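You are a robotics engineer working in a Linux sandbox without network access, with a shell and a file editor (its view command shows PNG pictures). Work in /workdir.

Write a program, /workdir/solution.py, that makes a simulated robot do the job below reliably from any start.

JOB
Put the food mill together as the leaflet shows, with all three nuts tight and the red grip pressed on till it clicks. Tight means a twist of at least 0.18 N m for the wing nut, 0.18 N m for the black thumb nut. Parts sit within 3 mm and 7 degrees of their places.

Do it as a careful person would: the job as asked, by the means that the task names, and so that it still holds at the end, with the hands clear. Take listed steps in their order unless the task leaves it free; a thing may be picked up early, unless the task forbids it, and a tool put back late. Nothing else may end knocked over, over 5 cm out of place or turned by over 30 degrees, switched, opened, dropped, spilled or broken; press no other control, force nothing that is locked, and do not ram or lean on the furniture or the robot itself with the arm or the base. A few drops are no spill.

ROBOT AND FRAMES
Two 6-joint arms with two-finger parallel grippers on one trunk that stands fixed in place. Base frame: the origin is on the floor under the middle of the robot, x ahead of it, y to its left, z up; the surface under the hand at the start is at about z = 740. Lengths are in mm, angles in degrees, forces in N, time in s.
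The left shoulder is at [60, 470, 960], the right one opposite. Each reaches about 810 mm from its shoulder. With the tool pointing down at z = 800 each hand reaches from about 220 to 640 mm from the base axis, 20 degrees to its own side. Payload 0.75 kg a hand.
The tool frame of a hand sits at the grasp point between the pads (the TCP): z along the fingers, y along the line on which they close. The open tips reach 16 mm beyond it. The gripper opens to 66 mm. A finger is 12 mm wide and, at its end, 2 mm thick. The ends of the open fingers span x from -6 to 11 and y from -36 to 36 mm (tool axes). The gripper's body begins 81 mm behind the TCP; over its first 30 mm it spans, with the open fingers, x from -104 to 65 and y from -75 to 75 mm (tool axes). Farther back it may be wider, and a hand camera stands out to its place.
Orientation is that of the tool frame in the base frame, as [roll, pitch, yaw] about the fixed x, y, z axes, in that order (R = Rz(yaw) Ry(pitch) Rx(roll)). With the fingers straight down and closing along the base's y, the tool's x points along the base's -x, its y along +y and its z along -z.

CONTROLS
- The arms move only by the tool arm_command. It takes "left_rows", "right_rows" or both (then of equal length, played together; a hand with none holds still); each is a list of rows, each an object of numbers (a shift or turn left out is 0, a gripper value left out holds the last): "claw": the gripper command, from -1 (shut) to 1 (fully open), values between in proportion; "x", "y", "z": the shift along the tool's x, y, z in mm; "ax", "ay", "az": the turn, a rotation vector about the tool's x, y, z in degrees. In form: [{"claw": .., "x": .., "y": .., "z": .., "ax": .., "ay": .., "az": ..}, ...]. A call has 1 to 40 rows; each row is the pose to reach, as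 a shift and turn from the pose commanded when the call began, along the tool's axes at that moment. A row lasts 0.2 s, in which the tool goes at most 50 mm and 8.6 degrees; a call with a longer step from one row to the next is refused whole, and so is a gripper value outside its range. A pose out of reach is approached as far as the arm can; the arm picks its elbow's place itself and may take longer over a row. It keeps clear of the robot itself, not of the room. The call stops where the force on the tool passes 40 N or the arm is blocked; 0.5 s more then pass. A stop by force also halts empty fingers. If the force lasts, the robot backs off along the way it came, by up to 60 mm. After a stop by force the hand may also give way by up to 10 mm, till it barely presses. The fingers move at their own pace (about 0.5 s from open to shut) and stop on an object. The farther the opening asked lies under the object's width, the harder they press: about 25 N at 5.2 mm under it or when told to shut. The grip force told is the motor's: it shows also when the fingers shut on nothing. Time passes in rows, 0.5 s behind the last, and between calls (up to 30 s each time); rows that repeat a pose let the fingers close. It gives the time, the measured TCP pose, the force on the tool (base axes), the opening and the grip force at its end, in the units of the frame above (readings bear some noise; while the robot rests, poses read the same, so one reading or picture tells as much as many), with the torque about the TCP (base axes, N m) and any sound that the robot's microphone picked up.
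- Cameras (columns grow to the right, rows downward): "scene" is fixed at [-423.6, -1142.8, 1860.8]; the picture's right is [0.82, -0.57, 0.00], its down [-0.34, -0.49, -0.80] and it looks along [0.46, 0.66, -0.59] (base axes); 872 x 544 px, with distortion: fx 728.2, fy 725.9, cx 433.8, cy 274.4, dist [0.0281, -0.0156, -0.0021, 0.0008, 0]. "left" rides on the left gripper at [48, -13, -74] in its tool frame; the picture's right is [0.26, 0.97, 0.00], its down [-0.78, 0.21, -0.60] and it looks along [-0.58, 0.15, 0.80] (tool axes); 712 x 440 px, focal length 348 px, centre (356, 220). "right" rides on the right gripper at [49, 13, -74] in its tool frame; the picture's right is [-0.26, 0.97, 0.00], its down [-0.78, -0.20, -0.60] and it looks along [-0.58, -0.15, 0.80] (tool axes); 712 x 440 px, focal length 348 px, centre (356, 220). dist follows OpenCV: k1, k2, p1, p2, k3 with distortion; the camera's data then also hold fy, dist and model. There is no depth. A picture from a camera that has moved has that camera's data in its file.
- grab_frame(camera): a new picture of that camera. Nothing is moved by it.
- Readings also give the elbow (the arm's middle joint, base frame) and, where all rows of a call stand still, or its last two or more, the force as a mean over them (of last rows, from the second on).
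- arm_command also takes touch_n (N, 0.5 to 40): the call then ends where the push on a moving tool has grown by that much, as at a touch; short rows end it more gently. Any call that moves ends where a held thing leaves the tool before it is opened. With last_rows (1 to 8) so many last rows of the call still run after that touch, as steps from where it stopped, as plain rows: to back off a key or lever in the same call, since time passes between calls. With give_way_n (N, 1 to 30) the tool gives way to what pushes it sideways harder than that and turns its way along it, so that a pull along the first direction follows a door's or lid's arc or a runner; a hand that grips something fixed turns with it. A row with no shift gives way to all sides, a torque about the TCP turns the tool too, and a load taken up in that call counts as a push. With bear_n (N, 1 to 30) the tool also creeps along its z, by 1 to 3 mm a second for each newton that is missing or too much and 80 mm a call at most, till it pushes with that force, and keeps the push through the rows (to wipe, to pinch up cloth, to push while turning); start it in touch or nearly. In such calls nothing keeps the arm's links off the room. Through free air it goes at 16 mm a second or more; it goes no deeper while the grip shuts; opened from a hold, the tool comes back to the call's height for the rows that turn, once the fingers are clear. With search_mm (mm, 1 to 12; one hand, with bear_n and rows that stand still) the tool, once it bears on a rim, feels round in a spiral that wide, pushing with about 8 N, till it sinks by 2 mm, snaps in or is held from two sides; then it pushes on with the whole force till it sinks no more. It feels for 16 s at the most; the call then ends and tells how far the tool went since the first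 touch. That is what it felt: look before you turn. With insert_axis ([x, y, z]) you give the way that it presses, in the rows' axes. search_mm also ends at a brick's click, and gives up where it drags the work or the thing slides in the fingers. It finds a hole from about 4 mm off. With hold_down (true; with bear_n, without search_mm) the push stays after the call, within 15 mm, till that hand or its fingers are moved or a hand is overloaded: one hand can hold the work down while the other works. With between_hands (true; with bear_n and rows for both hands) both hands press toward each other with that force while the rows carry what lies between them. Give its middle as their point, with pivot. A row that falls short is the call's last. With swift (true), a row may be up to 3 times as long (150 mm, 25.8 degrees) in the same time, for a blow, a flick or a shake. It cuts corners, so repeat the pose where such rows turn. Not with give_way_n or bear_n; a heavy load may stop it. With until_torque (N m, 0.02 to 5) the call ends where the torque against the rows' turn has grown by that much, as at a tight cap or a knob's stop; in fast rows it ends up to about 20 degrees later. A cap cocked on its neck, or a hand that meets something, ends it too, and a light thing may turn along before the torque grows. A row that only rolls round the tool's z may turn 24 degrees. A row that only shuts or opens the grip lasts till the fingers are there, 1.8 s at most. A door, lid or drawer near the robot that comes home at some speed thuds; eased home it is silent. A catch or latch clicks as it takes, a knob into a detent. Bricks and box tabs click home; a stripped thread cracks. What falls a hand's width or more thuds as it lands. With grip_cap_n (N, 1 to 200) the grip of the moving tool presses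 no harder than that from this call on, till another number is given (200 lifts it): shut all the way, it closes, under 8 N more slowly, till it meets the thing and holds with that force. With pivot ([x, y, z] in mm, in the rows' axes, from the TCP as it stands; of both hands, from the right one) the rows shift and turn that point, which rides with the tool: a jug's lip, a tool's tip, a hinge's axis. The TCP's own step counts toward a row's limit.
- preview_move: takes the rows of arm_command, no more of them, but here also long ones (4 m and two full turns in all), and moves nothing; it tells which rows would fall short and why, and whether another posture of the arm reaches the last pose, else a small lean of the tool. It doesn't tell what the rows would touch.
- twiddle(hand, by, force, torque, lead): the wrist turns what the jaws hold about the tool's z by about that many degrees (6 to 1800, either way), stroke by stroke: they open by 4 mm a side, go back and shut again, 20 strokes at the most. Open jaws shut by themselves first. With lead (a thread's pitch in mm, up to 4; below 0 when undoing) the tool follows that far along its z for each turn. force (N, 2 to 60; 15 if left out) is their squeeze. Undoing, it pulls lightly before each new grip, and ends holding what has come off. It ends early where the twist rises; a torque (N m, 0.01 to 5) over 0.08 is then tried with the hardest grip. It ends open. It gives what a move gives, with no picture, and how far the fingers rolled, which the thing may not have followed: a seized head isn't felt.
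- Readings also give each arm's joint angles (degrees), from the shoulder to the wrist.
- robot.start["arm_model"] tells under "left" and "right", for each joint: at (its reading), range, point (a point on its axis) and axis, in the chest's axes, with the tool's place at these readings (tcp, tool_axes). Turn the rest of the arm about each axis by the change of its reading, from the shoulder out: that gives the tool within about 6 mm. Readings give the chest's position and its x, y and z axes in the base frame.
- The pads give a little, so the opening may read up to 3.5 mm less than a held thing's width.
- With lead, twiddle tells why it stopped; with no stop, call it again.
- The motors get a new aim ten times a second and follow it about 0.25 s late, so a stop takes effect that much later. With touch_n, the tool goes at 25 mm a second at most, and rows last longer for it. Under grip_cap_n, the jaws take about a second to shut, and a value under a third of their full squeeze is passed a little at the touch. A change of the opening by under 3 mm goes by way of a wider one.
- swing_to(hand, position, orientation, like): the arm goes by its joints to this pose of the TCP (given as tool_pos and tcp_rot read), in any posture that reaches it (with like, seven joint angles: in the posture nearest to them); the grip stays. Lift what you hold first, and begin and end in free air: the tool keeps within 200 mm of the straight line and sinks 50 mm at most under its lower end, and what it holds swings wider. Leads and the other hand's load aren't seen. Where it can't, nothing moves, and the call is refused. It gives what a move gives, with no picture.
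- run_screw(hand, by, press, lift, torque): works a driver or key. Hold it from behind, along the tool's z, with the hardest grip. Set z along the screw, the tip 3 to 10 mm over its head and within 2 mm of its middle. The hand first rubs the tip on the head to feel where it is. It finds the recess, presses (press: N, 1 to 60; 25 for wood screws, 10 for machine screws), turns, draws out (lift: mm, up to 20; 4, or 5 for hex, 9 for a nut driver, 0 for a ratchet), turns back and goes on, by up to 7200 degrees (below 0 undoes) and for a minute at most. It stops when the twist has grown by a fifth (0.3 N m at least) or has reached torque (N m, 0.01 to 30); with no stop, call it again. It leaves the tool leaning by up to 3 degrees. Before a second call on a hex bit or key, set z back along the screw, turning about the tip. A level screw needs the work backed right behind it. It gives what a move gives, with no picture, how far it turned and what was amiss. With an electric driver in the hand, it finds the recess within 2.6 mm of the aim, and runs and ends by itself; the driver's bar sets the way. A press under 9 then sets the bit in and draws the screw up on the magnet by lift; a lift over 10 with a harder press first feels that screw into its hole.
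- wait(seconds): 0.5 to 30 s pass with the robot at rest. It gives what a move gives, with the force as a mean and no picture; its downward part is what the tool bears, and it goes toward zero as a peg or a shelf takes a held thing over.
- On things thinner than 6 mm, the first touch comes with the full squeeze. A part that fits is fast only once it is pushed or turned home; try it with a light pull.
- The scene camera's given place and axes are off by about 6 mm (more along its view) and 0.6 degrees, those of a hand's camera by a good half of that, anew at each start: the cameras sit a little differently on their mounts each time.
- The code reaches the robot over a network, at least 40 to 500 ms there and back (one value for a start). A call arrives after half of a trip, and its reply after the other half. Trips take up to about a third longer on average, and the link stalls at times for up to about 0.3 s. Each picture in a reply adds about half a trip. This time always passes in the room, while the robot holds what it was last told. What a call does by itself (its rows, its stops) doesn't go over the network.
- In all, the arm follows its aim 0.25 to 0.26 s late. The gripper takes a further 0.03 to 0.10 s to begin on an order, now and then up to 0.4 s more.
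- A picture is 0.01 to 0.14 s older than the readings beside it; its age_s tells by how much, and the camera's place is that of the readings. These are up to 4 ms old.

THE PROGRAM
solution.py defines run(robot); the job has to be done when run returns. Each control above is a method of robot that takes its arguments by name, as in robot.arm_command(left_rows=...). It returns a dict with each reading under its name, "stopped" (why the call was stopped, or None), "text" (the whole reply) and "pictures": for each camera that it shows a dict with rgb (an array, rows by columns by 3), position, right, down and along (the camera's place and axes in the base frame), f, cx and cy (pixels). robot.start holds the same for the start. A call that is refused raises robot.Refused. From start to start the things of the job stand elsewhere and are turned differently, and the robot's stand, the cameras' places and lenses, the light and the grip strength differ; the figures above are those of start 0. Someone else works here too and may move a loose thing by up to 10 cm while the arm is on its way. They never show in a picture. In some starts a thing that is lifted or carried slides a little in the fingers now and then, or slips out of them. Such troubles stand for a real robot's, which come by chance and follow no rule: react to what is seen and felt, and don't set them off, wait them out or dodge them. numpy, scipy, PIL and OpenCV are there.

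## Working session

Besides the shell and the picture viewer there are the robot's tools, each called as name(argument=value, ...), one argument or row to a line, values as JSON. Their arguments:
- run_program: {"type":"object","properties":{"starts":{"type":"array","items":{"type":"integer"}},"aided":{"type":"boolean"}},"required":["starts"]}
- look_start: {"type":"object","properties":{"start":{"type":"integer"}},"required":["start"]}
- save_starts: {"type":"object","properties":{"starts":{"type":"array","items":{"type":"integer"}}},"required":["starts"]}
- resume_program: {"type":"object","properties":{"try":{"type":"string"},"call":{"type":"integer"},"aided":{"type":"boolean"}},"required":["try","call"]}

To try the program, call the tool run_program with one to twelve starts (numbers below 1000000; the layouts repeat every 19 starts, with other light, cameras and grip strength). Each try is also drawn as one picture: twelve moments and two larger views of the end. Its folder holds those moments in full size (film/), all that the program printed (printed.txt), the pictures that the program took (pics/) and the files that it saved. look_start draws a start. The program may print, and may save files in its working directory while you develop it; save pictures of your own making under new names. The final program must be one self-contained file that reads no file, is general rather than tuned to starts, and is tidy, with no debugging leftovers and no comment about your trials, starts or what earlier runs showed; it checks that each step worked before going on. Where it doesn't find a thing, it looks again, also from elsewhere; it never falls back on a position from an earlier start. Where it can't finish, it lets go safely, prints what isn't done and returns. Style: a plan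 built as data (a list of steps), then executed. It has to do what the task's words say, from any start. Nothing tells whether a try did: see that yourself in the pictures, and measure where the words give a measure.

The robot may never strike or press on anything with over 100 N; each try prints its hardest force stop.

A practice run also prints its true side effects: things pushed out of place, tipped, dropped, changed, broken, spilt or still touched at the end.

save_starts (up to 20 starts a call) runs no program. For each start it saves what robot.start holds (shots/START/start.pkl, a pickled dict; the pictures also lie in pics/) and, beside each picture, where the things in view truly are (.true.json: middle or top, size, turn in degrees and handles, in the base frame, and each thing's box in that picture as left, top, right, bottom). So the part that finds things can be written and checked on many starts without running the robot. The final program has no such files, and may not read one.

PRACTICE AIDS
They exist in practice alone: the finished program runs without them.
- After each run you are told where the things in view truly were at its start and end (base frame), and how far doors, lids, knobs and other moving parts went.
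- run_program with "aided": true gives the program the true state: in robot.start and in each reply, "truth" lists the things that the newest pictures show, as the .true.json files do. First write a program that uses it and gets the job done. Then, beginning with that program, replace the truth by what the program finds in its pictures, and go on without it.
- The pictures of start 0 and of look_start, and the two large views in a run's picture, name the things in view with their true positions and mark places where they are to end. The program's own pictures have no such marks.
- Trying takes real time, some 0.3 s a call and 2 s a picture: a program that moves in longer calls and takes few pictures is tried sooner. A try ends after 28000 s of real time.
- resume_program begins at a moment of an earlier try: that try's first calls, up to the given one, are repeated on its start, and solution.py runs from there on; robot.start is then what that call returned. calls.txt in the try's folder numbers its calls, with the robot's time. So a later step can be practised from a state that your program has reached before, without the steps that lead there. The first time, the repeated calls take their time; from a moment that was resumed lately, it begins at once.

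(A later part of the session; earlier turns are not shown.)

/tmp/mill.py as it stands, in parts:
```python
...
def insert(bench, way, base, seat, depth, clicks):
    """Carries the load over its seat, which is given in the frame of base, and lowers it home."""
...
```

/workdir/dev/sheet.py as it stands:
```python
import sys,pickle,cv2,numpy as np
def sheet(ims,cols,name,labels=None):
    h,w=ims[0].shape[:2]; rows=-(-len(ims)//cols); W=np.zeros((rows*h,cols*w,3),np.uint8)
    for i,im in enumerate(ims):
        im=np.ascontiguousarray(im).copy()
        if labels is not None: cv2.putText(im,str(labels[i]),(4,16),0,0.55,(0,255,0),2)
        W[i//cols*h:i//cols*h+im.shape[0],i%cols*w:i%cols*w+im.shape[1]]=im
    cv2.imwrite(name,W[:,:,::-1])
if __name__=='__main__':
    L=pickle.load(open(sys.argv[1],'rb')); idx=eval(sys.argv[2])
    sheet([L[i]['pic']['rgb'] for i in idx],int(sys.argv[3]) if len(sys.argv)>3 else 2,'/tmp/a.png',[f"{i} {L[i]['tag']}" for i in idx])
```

```bash
cd /workdir/runs && grep -v " roll " 027_start9/trace.txt | cut -c1-220 | tail -n +71; ls -l --time-style=full-iso 027_start9/ov/*.pkl | awk '{print $7,$9}' | sed -n '1p;2p;3p;24p;25p;50p;80p;100p;$p'; ls 027_start9; head -5 027_start9/calls.txt | cut -c1-200
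```

```text
[ 241  422s]  on mill paddle [ 0.  -0.   0.   0.   0.   0.8] 0.66 len696
[ 244  425s]  grip o20.9 [ 0.1 -0.1 -0.1  0.2 -0.1  0. ] 0.74 0.73 0.73 len457
[ 244  425s]  hopper [-0.1  0.1 -0.1 -0.   0.  -0.1] 0.89 0.88 len1118
[ 244  425s]  on mill paddle [ 0.1 -0.1 -0.   0.   0.   0.6] 0.71 len691
[ 245  427s]  settle [ 0.3  0.5 -0.5]
[ 255  441s]  lower -> -0.6 F [ 10.7 -13.4  -2. ]
[ 255  441s]  let go sleeve [401.4  60.3 809.1] t0
[ 262  452s]  hopper [-0.4 -0.3  0.3 -0.1  0.1  0. ] 0.62 0.61 len4258
[ 262  452s]  inspect sleeve [ -0.4  -0.1   0.2  -0.5   0.2 -75.5] 0.73 0.43 len363 | true-off [ 1.7 -2.9  0.1] tilt 0 z [809.0, 851.0]
[ 262  452s]  on mill paddle [ 0.2  0.2 -0.  -0.  -0.  -1.6] 0.66 0.66 0.66 0.59 len1778
[ 262  452s] ==== 5 lay the bar over shaft and studs (cpu 55)
[ 268  466s] locate bar [ 577.8 -304.1  747.7] t3 [ 0.5 -2.2  0.   0.4  0.9 -0. ] 0.90 0.90 0.48 0.90 0.89 len1850 | true-off [-1.3 -5.3  0.6] tilt 4 z [740.0, 762.0]
[ 268  466s] take bar right cost 3.6 hold 3.9 tilt 31->28 open 38/38 to [402.5  58.9 852.4] t0
[ 271  474s]  settle [-0.4 -1.1 -0.3]
[ 274  477s]  grip o21.7 [-0.4  0.1  1.2  0.5 -0.3 -0.1] 0.89 0.89 0.89 len1237
[ 277  483s]  grip o21.7 [-0.4 -0.1  0.5  0.   0.  -0. ] 0.88 0.87 0.88 len1262
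[ 277  483s]  hopper [-0.4 -1.7  0.6  0.2 -0.1  0.3] 0.71 0.71 len873
[ 278  484s] force right [16.0, 16.8, -1.3]
[ 280  486s]  grip o21.7 [ 0.1  0.  -0.  -0.1  0.1  0. ] 0.82 0.84 0.85 len1249
[ 280  486s]  hopper [ 0.3  0.2  0.  -0.1 -0.1 -0.2] 0.69 0.69 len972
[ 283  488s]  settle [ 0.4  0.  -0.8]
[ 293  503s]  lower -> -0.9 F [ 1.  -1.3  4.7]
[ 293  503s]  let go bar [403.   58.5 852.2] t0
[ 303  522s]  hopper [ 1.2  2.7 -1.2  0.1  0.2 -0. ] 0.75 0.76 len3331
[ 303  522s]  inspect bar [-0.4  0.3  1.6  2.  -0.1  0.3] 0.83 0.86 0.23 len2036 | true-off [ 1.1 -5.6 -0.2] tilt 0 z [852.0, 860.0]
[ 303  522s]  on mill paddle [ 0.4  0.2 -0.  -0.  -0.  -1.2] 0.66 0.66 0.66 0.60 len1044
[ 303  522s] ==== 6 choose a stud for each wing nut (cpu 60)
[ 303  522s] ==== 7 start the first wing nut (cpu 62)
[ 309  538s] locate first wing nut [ 618.7 -134.   750.9] t1 [-0.6 -1.   1.1  0.6  1.3 -1.6] 0.58 0.58 0.27 0.21 0.58 0.58 len938 | true-off [-0.6 -5.   2.3] tilt 0 z [749.0, 766.0]
[ 309  538s] take first wing nut right cost 2.2 hold 10 tilt 29->28 open 47/47 to [415.6 -45.4 866. ] t0
[ 313  545s]  settle [-0.1 -0.3 -1.1]
[ 316  548s]  grip o30.8 [-0.5  0.3  0.7 -0.2  0.2  0.3] 0.61 0.50 0.65 len637
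[ 319  552s]  grip o30.8 [-0.1 -0.   0.4  0.   0.3 -0.1] 0.74 0.77 0.75 len633
[ 319  552s]  hopper [ 1.7 -0.6  0.   0.1 -0.1 -4.4] 0.44 0.44 len314
[ 322  555s]  grip o30.8 [ 0.1  0.  -0.1 -0.   0.2  0. ] 0.69 0.58 0.68 len633
[ 322  555s]  hopper [-0.1 -0.   0.1 -0.   0.   7.5] 0.18 0.30 0.09 0.11 len442
[ 324  558s]  settle [-0.7 -0.1 -1.4]
[ 339  586s]  lower -> 6.2 F [ 7.7 12.5 -1.1]
[ 340  588s] TROUBLE Trouble('the first wing nut caught 6 mm short of its seat')  <insert:1790 <put_on:1904 <carry_out:2053
[ 344  594s]  grip o30.8 [-0.4 -0.2  0.2  0.  18.9 -0.2] 0.34 0.65 0.67 len626
[ 345  596s]  let go first wing nut [ 425.3 -125.1  750.8] t0
[ 355  611s] locate first wing nut [ 425.7 -124.7  749.2] t1 [   0.3    0.4   -1.6    0.9    1.3 -179.9] 0.71 0.71 0.32 0.25 0.71 0.71 len793 | true-off [ 0.5 -3.7  0.7] tilt 0 z [749.0, 766.0]
[ 355  611s] take first wing nut right cost 1.7 hold 10 tilt 8->7 open 47/47 to [422.5 -45.3 866. ] t0
[ 361  620s]  settle [-0.1  0.1  0.1]
[ 364  623s]  grip o31.3 [ 1.   0.1  0.   0.   0.  -0.1] 0.70 0.70 0.71 len579
[ 367  626s]  grip o31.3 [-0.2 -0.1  0.4  0.2  0.4  0.1] 0.64 0.65 0.64 len578
[ 367  626s]  hopper [-2.1 -1.2  1.  -0.1  0.1 -2.9] 0.80 0.81 len869
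[ 370  629s]  grip o31.3 [-0.   0.   0.  -0.1  0.   0. ] 0.64 0.64 0.65 len581
[ 370  629s]  hopper [ 0.6 -0.1 -0.4  0.   0.  -0.1] 0.91 0.82 len933
[ 374  634s]  settle [ 0.3 -0.2 -0.2]
[ 376  637s]  lower -> -0.8 F [ 5.7  5.4 11.4]
[ 376  637s]  let go first wing nut [415.5 -47.6 866. ] t0
[ 383  648s]  hopper [-0.3  0.6  0.9  0.  -0.1 -0.1] 0.76 0.76 len2285
[ 383  648s]  inspect first wing nut [-0.4 -0.4  0.8  0.3  0.3 15.3] 0.59 0.61 0.61 len701 | true-off [ 0.3 -4.7  0.5] tilt 0 z [866.0, 883.0]
[ 383  648s]  on mill paddle [-0.2 -0.7  0.   0.   0.   2.2] 0.58 0.56 0.57 0.54 len444
[ 383  648s] ==== 8 tighten the first wing nut (cpu 69)
[ 385  653s]  hopper [-0.9 -0.3 -1.   0.1 -0.  -0.5] 0.66 0.68 len523
[ 385  653s]  on mill first wing nut [ 0.3 -0.   0.   0.   0.  -0.1] 0.39 len509
[ 386  656s]  settle [-0.4  0.5  0.1]
[ 459  807s]  hopper [ 1.6 -0.1  0.9 -0.1  0.  -1.2] 0.74 0.73 len2387
[ 459  807s]  on mill first wing nut [ -0.7   0.1   0.    0.   -0.  149.2] 0.24 0.55 0.54 0.55 len558
[ 459  807s]  inspect first wing nut [ -0.8  -0.2   1.   -0.4  -1.8 164.3] 0.61 0.61 0.60 len621 | true-off [ 0.6 -3.9  1.9] tilt 0 z [860.0, 877.0]
[ 459  807s] ==== 9 start the second wing nut (cpu 71)
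[ 463  814s] locate second wing nut [558.8 -88.7 750.6] t1 [-0.4 -0.   0.9 -0.2  0.2 -1.3] 0.48 0.48 0.32 0.22 0.48 0.53 len899 | true-off [ 0.6 -4.7  1.9] tilt 0 z [749.0, 766.0]
[ 463  814s] take second wing nut right cost 4.0 hold 4.5 tilt 49->49 open 30/30 to [394.9 163.7 867.5] t0
[ 467  822s]  settle [-0.1 -0.9  1.1]
[ 470  825s]  grip o13.6 [-0.4  0.3  0.4 -0.3 -0.8 -0. ] 0.65 0.64 0.62 len426
[ 473  831s]  grip o12.3 [ 0.5 -0.3 -0.2  0.3  1.2  0. ] 0.31 0.32 0.30 len378
[ 473  831s]  hopper [ 2.8  1.1 -1.4 -0.1  0.   0.2] 0.79 0.81 len551
[ 476  833s]  grip o12.3 [-0.  -0.   0.2 -0.  -0.6 -0.1] 0.30 0.27 0.29 len402
[ 476  833s]  hopper [-0.3  0.1  0.5  0.1 -0.   0.2] 0.75 0.75 len686
[ 483  840s]  settle [0.1 0.8 1.5]
[ 486  846s] force right [8.2, 20.9, -1.8]
[ 494  863s] force right [8.8, 21.2, -2.7]
[ 502  881s] force right [8.4, 24.0, -3.0]
[ 505  891s] TROUBLE Trouble("a pose is out of the right arm's reach")  <follow:782 <glide:798 <lower:1750 <w:2126 <insert:1787 <put_on:1904
[ 507  896s] force right [10.3, 20.2, -16.7]
[ 508  898s] STOP stopped in row 6 (right hand): the force on the tool passed its limit at 40 N (the readings are from after the stop); the commanded pose is now the me
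[ 508  898s] TROUBLE Trouble('the right arm stopped: stopped in row 6 (right hand): the force on the tool passed its limit at 40 N (the readings are from after the stop); the commanded pose is now the measured one')  <co
[ 509  900s] force right [11.8, 21.1, -13.8]
[ 511  903s] force right [8.1, 15.8, -13.1]
[ 512  906s] STOP stopped in row 13 (right hand): the held thing left the tool; the commanded pose is now the measured one
[ 512  906s] TROUBLE Slipped('something slipped out of the right hand')  <command:757 <play:766 <follow:792 <travel:1230 <go:1243 <set_down:1690
[ 512  906s] SEARCH second wing nut
[ 538  948s]  hopper [12.9 -7.3  0.2  0.2  0.1 -8.9] 0.10 0.13 0.42 0.45 len4702
[ 538  948s] found [('crank', ([660.0, -158.0], 8)), ('grip', ([474.0, -357.0], 0)), ('thumb nut', ([322.0, -149.0], 1)), ('second wing nut', None)]
[ 566  999s]  hopper [ 0.  -0.6 -0.4 -0.4  0.  -7.1] 0.52 0.69 len4832
[ 566  999s] found [('crank', ([660.0, -158.0], 8)), ('grip', ([474.0, -357.0], 0)), ('thumb nut', ([322.0, -149.0], 2)), ('second wing nut', None)]
[ 566  999s] TROUBLE Trouble('the second wing nut is not to be seen')  <search:1303 <w:2126 <locate:1309 <w:2126 <put_on:1891 <carry_out:2053
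[ 566  999s] ==== 15 take the hands away (cpu 90)
22:00:42.870402521 027_start9/ov/0006.pkl
22:00:45.169389074 027_start9/ov/0008.pkl
22:00:48.228512203 027_start9/ov/0010.pkl
22:02:31.412249254 027_start9/ov/0059.pkl
22:03:03.352167484 027_start9/ov/0062.pkl
22:05:31.771323322 027_start9/ov/0136.pkl
22:08:29.144520802 027_start9/ov/0232.pkl
22:11:22.340031883 027_start9/ov/0322.pkl
22:22:59.559081345 027_start9/ov/0566.pkl
calls.txt
film
film.png
ov
pics
printed.txt
solution.py
state0.pkl
state1.pkl
state15.pkl
state2.pkl
state3.pkl
state4.pkl
state5.pkl
state6.pkl
state7.pkl
state8.pkl
state9.pkl
trace.txt
1 0.8 s swing_to
2 4.0 s arm_command
3 4.8 s swing_to
4 5.6 s swing_to
5 7.6 s arm_command
```

```bash
cd /workdir/runs && cat > /workdir/dev/ov.py <<'EOF'
import sys,cv2,glob,numpy as np
sys.path.insert(0,'/workdir/dev')
from sheet import sheet
run=glob.glob(f'/workdir/runs/{sys.argv[1]}')[0]; ns=sys.argv[2].split(','); sc=float(sys.argv[3]) if len(sys.argv)>3 else .6
def get(n):
    f=f'{run}/ov/{int(n):04d}.jpg'
    import os,pickle
    if os.path.exists(f): im=cv2.imread(f)[:,:,::-1]
    else: im=cv2.resize(cv2.imdecode(pickle.load(open(f[:-3]+'pkl','rb'))['rgb'],1),None,fx=2,fy=2)
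    return cv2.resize(im,None,fx=sc,fy=sc,interpolation=cv2.INTER_AREA)
sheet([get(n) for n in ns],min(len(ns),2 if sc>.45 else 3),'/tmp/a.png',ns)
EOF
python /workdir/dev/ov.py 027_start0 72,75
```

```text
(no output)
```

View /tmp/a.png

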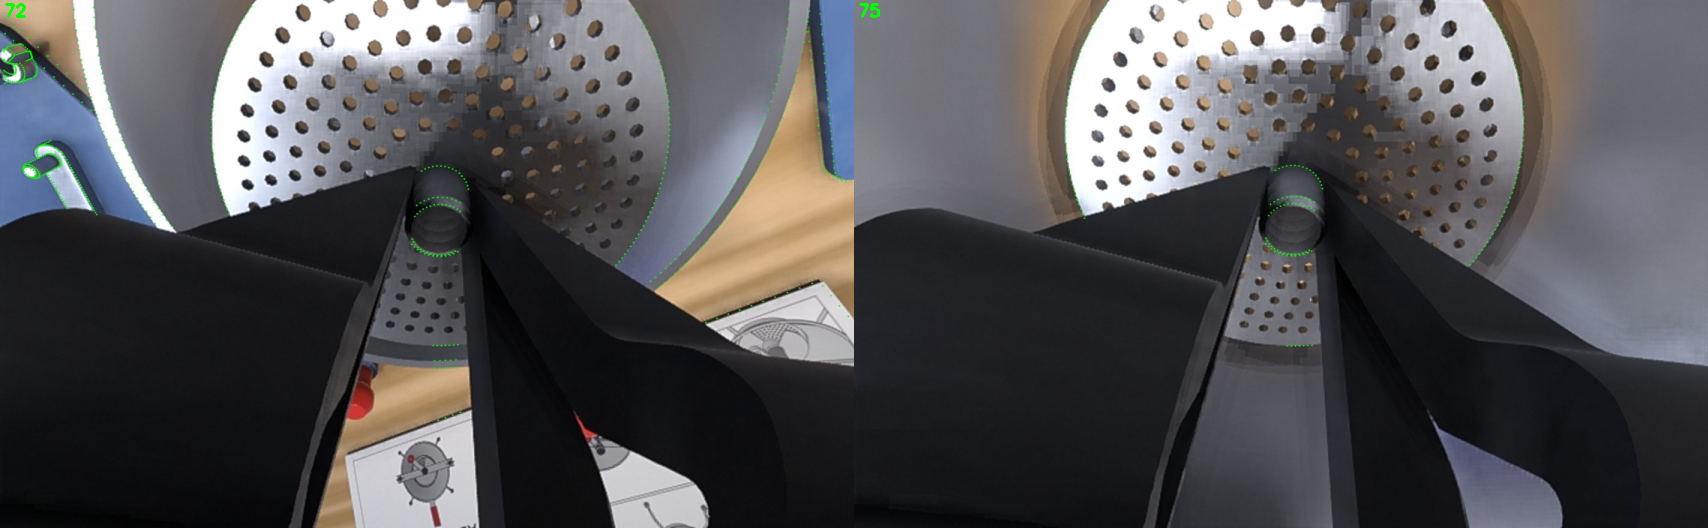

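```bash
cd /workdir/runs && python /workdir/dev/ov.py 027_start9 319,322,470,473,476,385 .6; grep " roll " 027_start9/trace.txt | cut -c1-100 | tail -32 | awk '{printf "%s|%s|%s|z%s|o%s|T%s  ", $1$2,$5,$6,$8,$10,$12} END{print ""}'
```

```text
[389|241|True|z144.0|o13.0|T0.06  [393|180|True|z144.0|o12.2|T0.03  [397|180|True|z145.4|o12.1|T0.02  [401|180|True|z146.9|o12.3|T0.05  [405|180|True|z144.2|o12.1|T0.06  [409|180|True|z143.0|o12.2|T0.09  [413|180|True|z144.2|o12.3|T0.03  [417|180|True|z144.9|o12.3|T0.01  [421|180|True|z144.4|o12.0|T0.04  [425|180|True|z141.9|o12.5|T0.05  [429|180|True|z141.1|o12.3|T0.06  [433|180|False|z138.7|o12.4|T-0.06  [435|5|True|z139.4|o12.4|T0.13  [437|5|True|z140.0|o12.4|T0.17  [439|5|True|z142.3|o12.7|T0.21  [441|5|True|z142.4|o12.8|T0.25  [443|5|True|z141.6|o12.8|T0.34  [445|5|True|z141.9|o12.8|T0.30  [450|5|True|z144.4|o13.6|T0.44  
```

View /tmp/a.png

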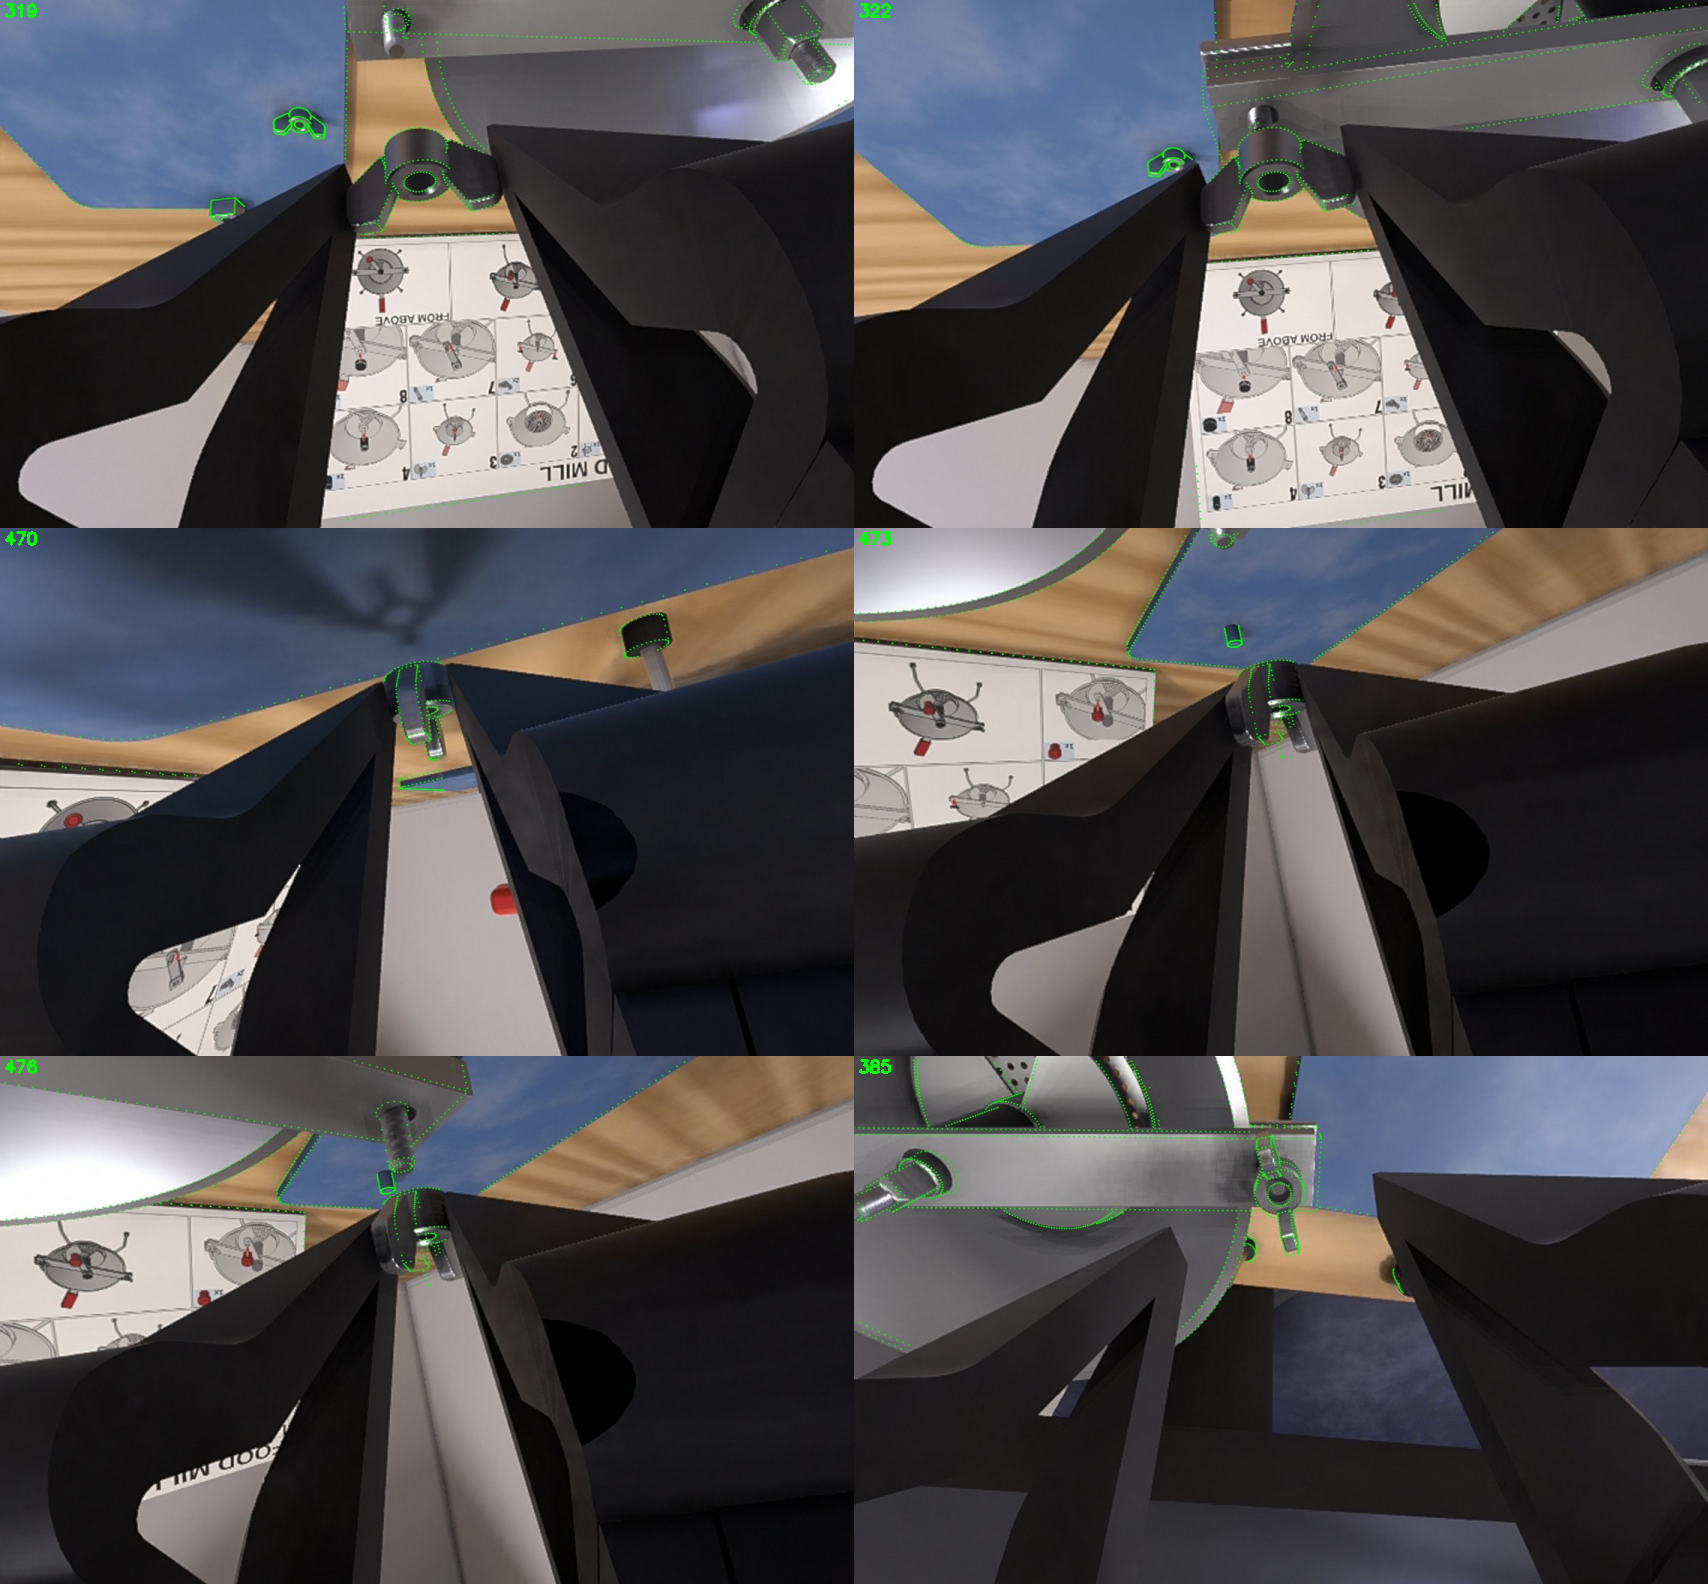

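```bash
cd /workdir/runs && python - <<'EOF'
import pickle,glob
for f in sorted(glob.glob('027_start9/ov/*.pkl')):
    n=int(f[-8:-4])
    if n>375:
        d=pickle.load(open(f,'rb')); w=[(t['centre'],t['foot_top_z'],t['yaw'],t['tilt']) for t in d['truth'] if 'wing' in t['name'] and t['centre'][2]>800]
        if w and n<530: print(n,w)
EOF
sed -n '483,513p' 027_start9/calls.txt | tr '\n' ';'; ls 027_start9/film
```

```text
381 [([415.0, -43.0, 874.0], [866.0, 883.0], -158.0, 0)]
383 [([415.0, -43.0, 874.0], [866.0, 883.0], -158.0, 0)]
385 [([415.0, -43.0, 874.0], [866.0, 883.0], -158.0, 0)]
457 [([411.0, -44.0, 868.0], [860.0, 877.0], 170.0, 0)]
459 [([411.0, -44.0, 868.0], [860.0, 877.0], 170.0, 0)]
461 [([411.0, -44.0, 868.0], [860.0, 877.0], 170.0, 0)]
463 [([411.0, -44.0, 868.0], [860.0, 877.0], 170.0, 0)]
466 [([411.0, -44.0, 868.0], [860.0, 877.0], 170.0, 0)]
470 [([411.0, -44.0, 868.0], [860.0, 877.0], 170.0, 0)]
473 [([411.0, -44.0, 868.0], [860.0, 877.0], 170.0, 0), ([390.0, 170.0, 914.0], [905.0, 922.0], -109.0, 1)]
476 [([411.0, -44.0, 868.0], [860.0, 877.0], 170.0, 0), ([395.0, 170.0, 886.0], [877.0, 895.0], -110.0, 0)]
515 [([399.0, -49.0, 868.0], [860.0, 877.0], 155.0, 0), ([436.0, 159.0, 868.0], [860.0, 877.0], -48.0, 0)]
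517 [([399.0, -49.0, 868.0], [860.0, 877.0], 155.0, 0), ([436.0, 159.0, 868.0], [860.0, 877.0], -48.0, 0)]
519 [([399.0, -49.0, 868.0], [860.0, 877.0], 155.0, 0), ([436.0, 159.0, 868.0], [860.0, 877.0], -48.0, 0)]
521 [([399.0, -49.0, 868.0], [860.0, 877.0], 155.0, 0), ([436.0, 159.0, 868.0], [860.0, 877.0], -48.0, 0)]
523 [([399.0, -49.0, 868.0], [860.0, 877.0], 155.0, 0), ([436.0, 159.0, 868.0], [860.0, 877.0], -48.0, 0)]
525 [([399.0, -49.0, 868.0], [860.0, 877.0], 155.0, 0), ([436.0, 159.0, 868.0], [860.0, 877.0], -48.0, 0)]
527 [([399.0, -49.0, 868.0], [860.0, 877.0], 155.0, 0), ([436.0, 159.0, 868.0], [860.0, 877.0], -48.0, 0)]
529 [([399.0, -49.0, 868.0], [860.0, 877.0], 155.0, 0), ([436.0, 159.0, 868.0], [860.0, 877.0], -48.0, 0)]
483 839.8 s arm_command;484 841.6 s arm_command;485 844.9 s arm_command;486 846.3 s arm_command;487 848.5 s arm_command;488 849.9 s arm_command;489 852.8 s arm_command;490 854.4 s arm_command;491 856.6 s arm_command;492 858.5 s arm_command;493 859.5 s arm_command;494 862.7 s arm_command;495 864.9 s arm_command;496 866.5 s arm_command;497 868.0 s arm_command;498 871.2 s arm_command;499 873.1 s arm_command;500 875.9 s arm_command;501 878.4 s arm_command;502 881.2 s arm_command;503 883.6 s arm_command;504 886.8 s arm_command;505 891.4 s arm_command;506 893.8 s arm_command;507 895.8 s arm_command;508 897.5 s arm_command;509 900.2 s arm_command;510 901.1 s swing_to;511 903.2 s arm_command;512 906.4 s arm_command;513 907.2 s swing_to;00_0s.png
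01_37s.png
02_63s.png
03_118s.png
04_176s.png
05_250s.png
06_312s.png
07_435s.png
08_602s.png
09_783s.png
10_871s.png
11_1013s.png
```

View /workdir/runs/027_start9/film.png

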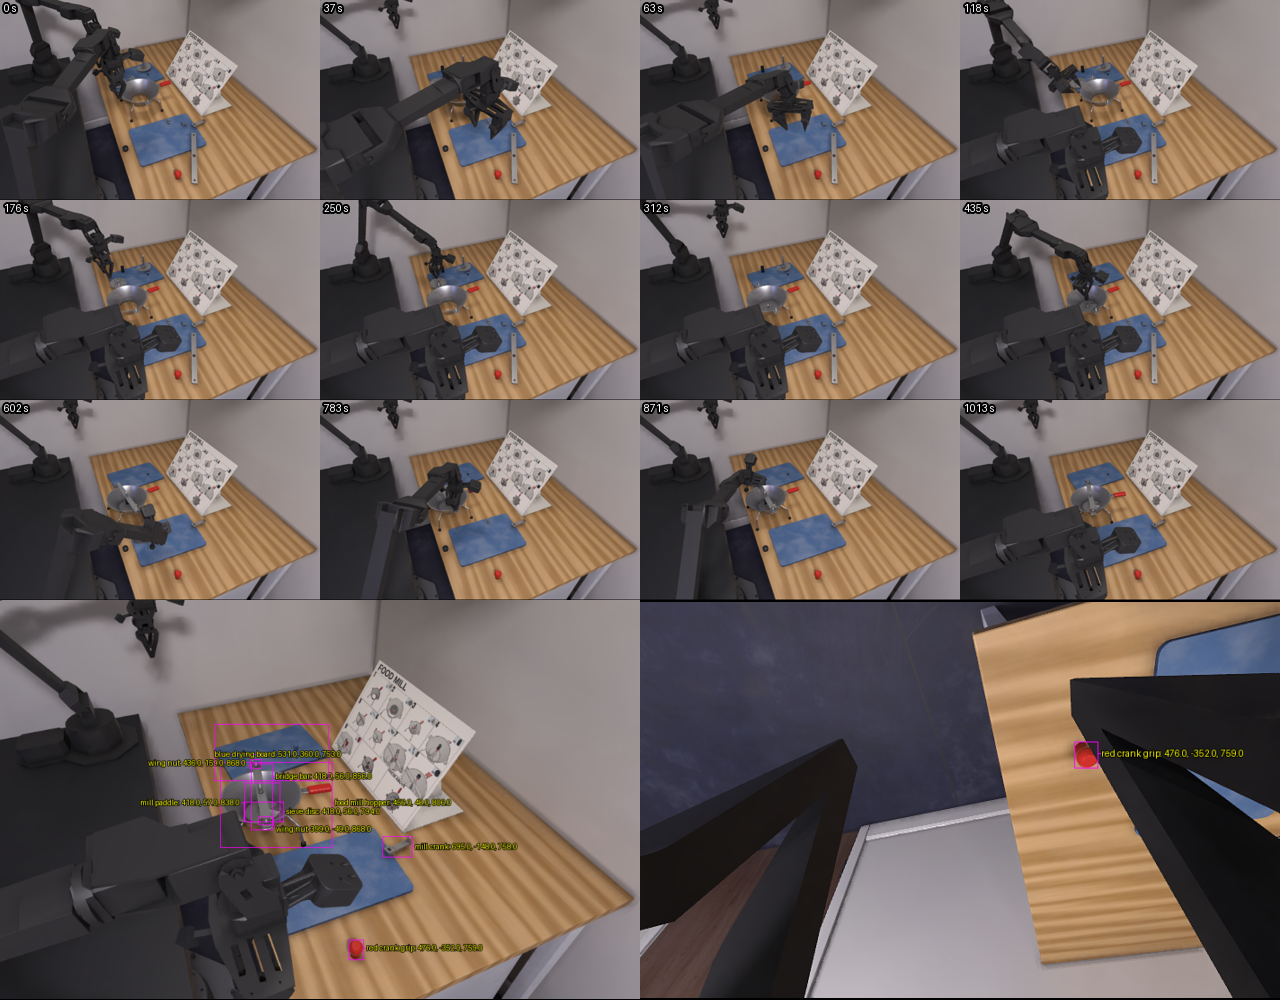

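```bash
cd /workdir; wc -l src/*.py
```

```text
   176 src/a_geometry.py
   214 src/b_shapes.py
   231 src/c_vision.py
   217 src/d_arm.py
   213 src/e_survey.py
    97 src/f_parts.py
   235 src/g_bench.py
   267 src/h_plan.py
   424 src/i_job.py
  2074 total
```

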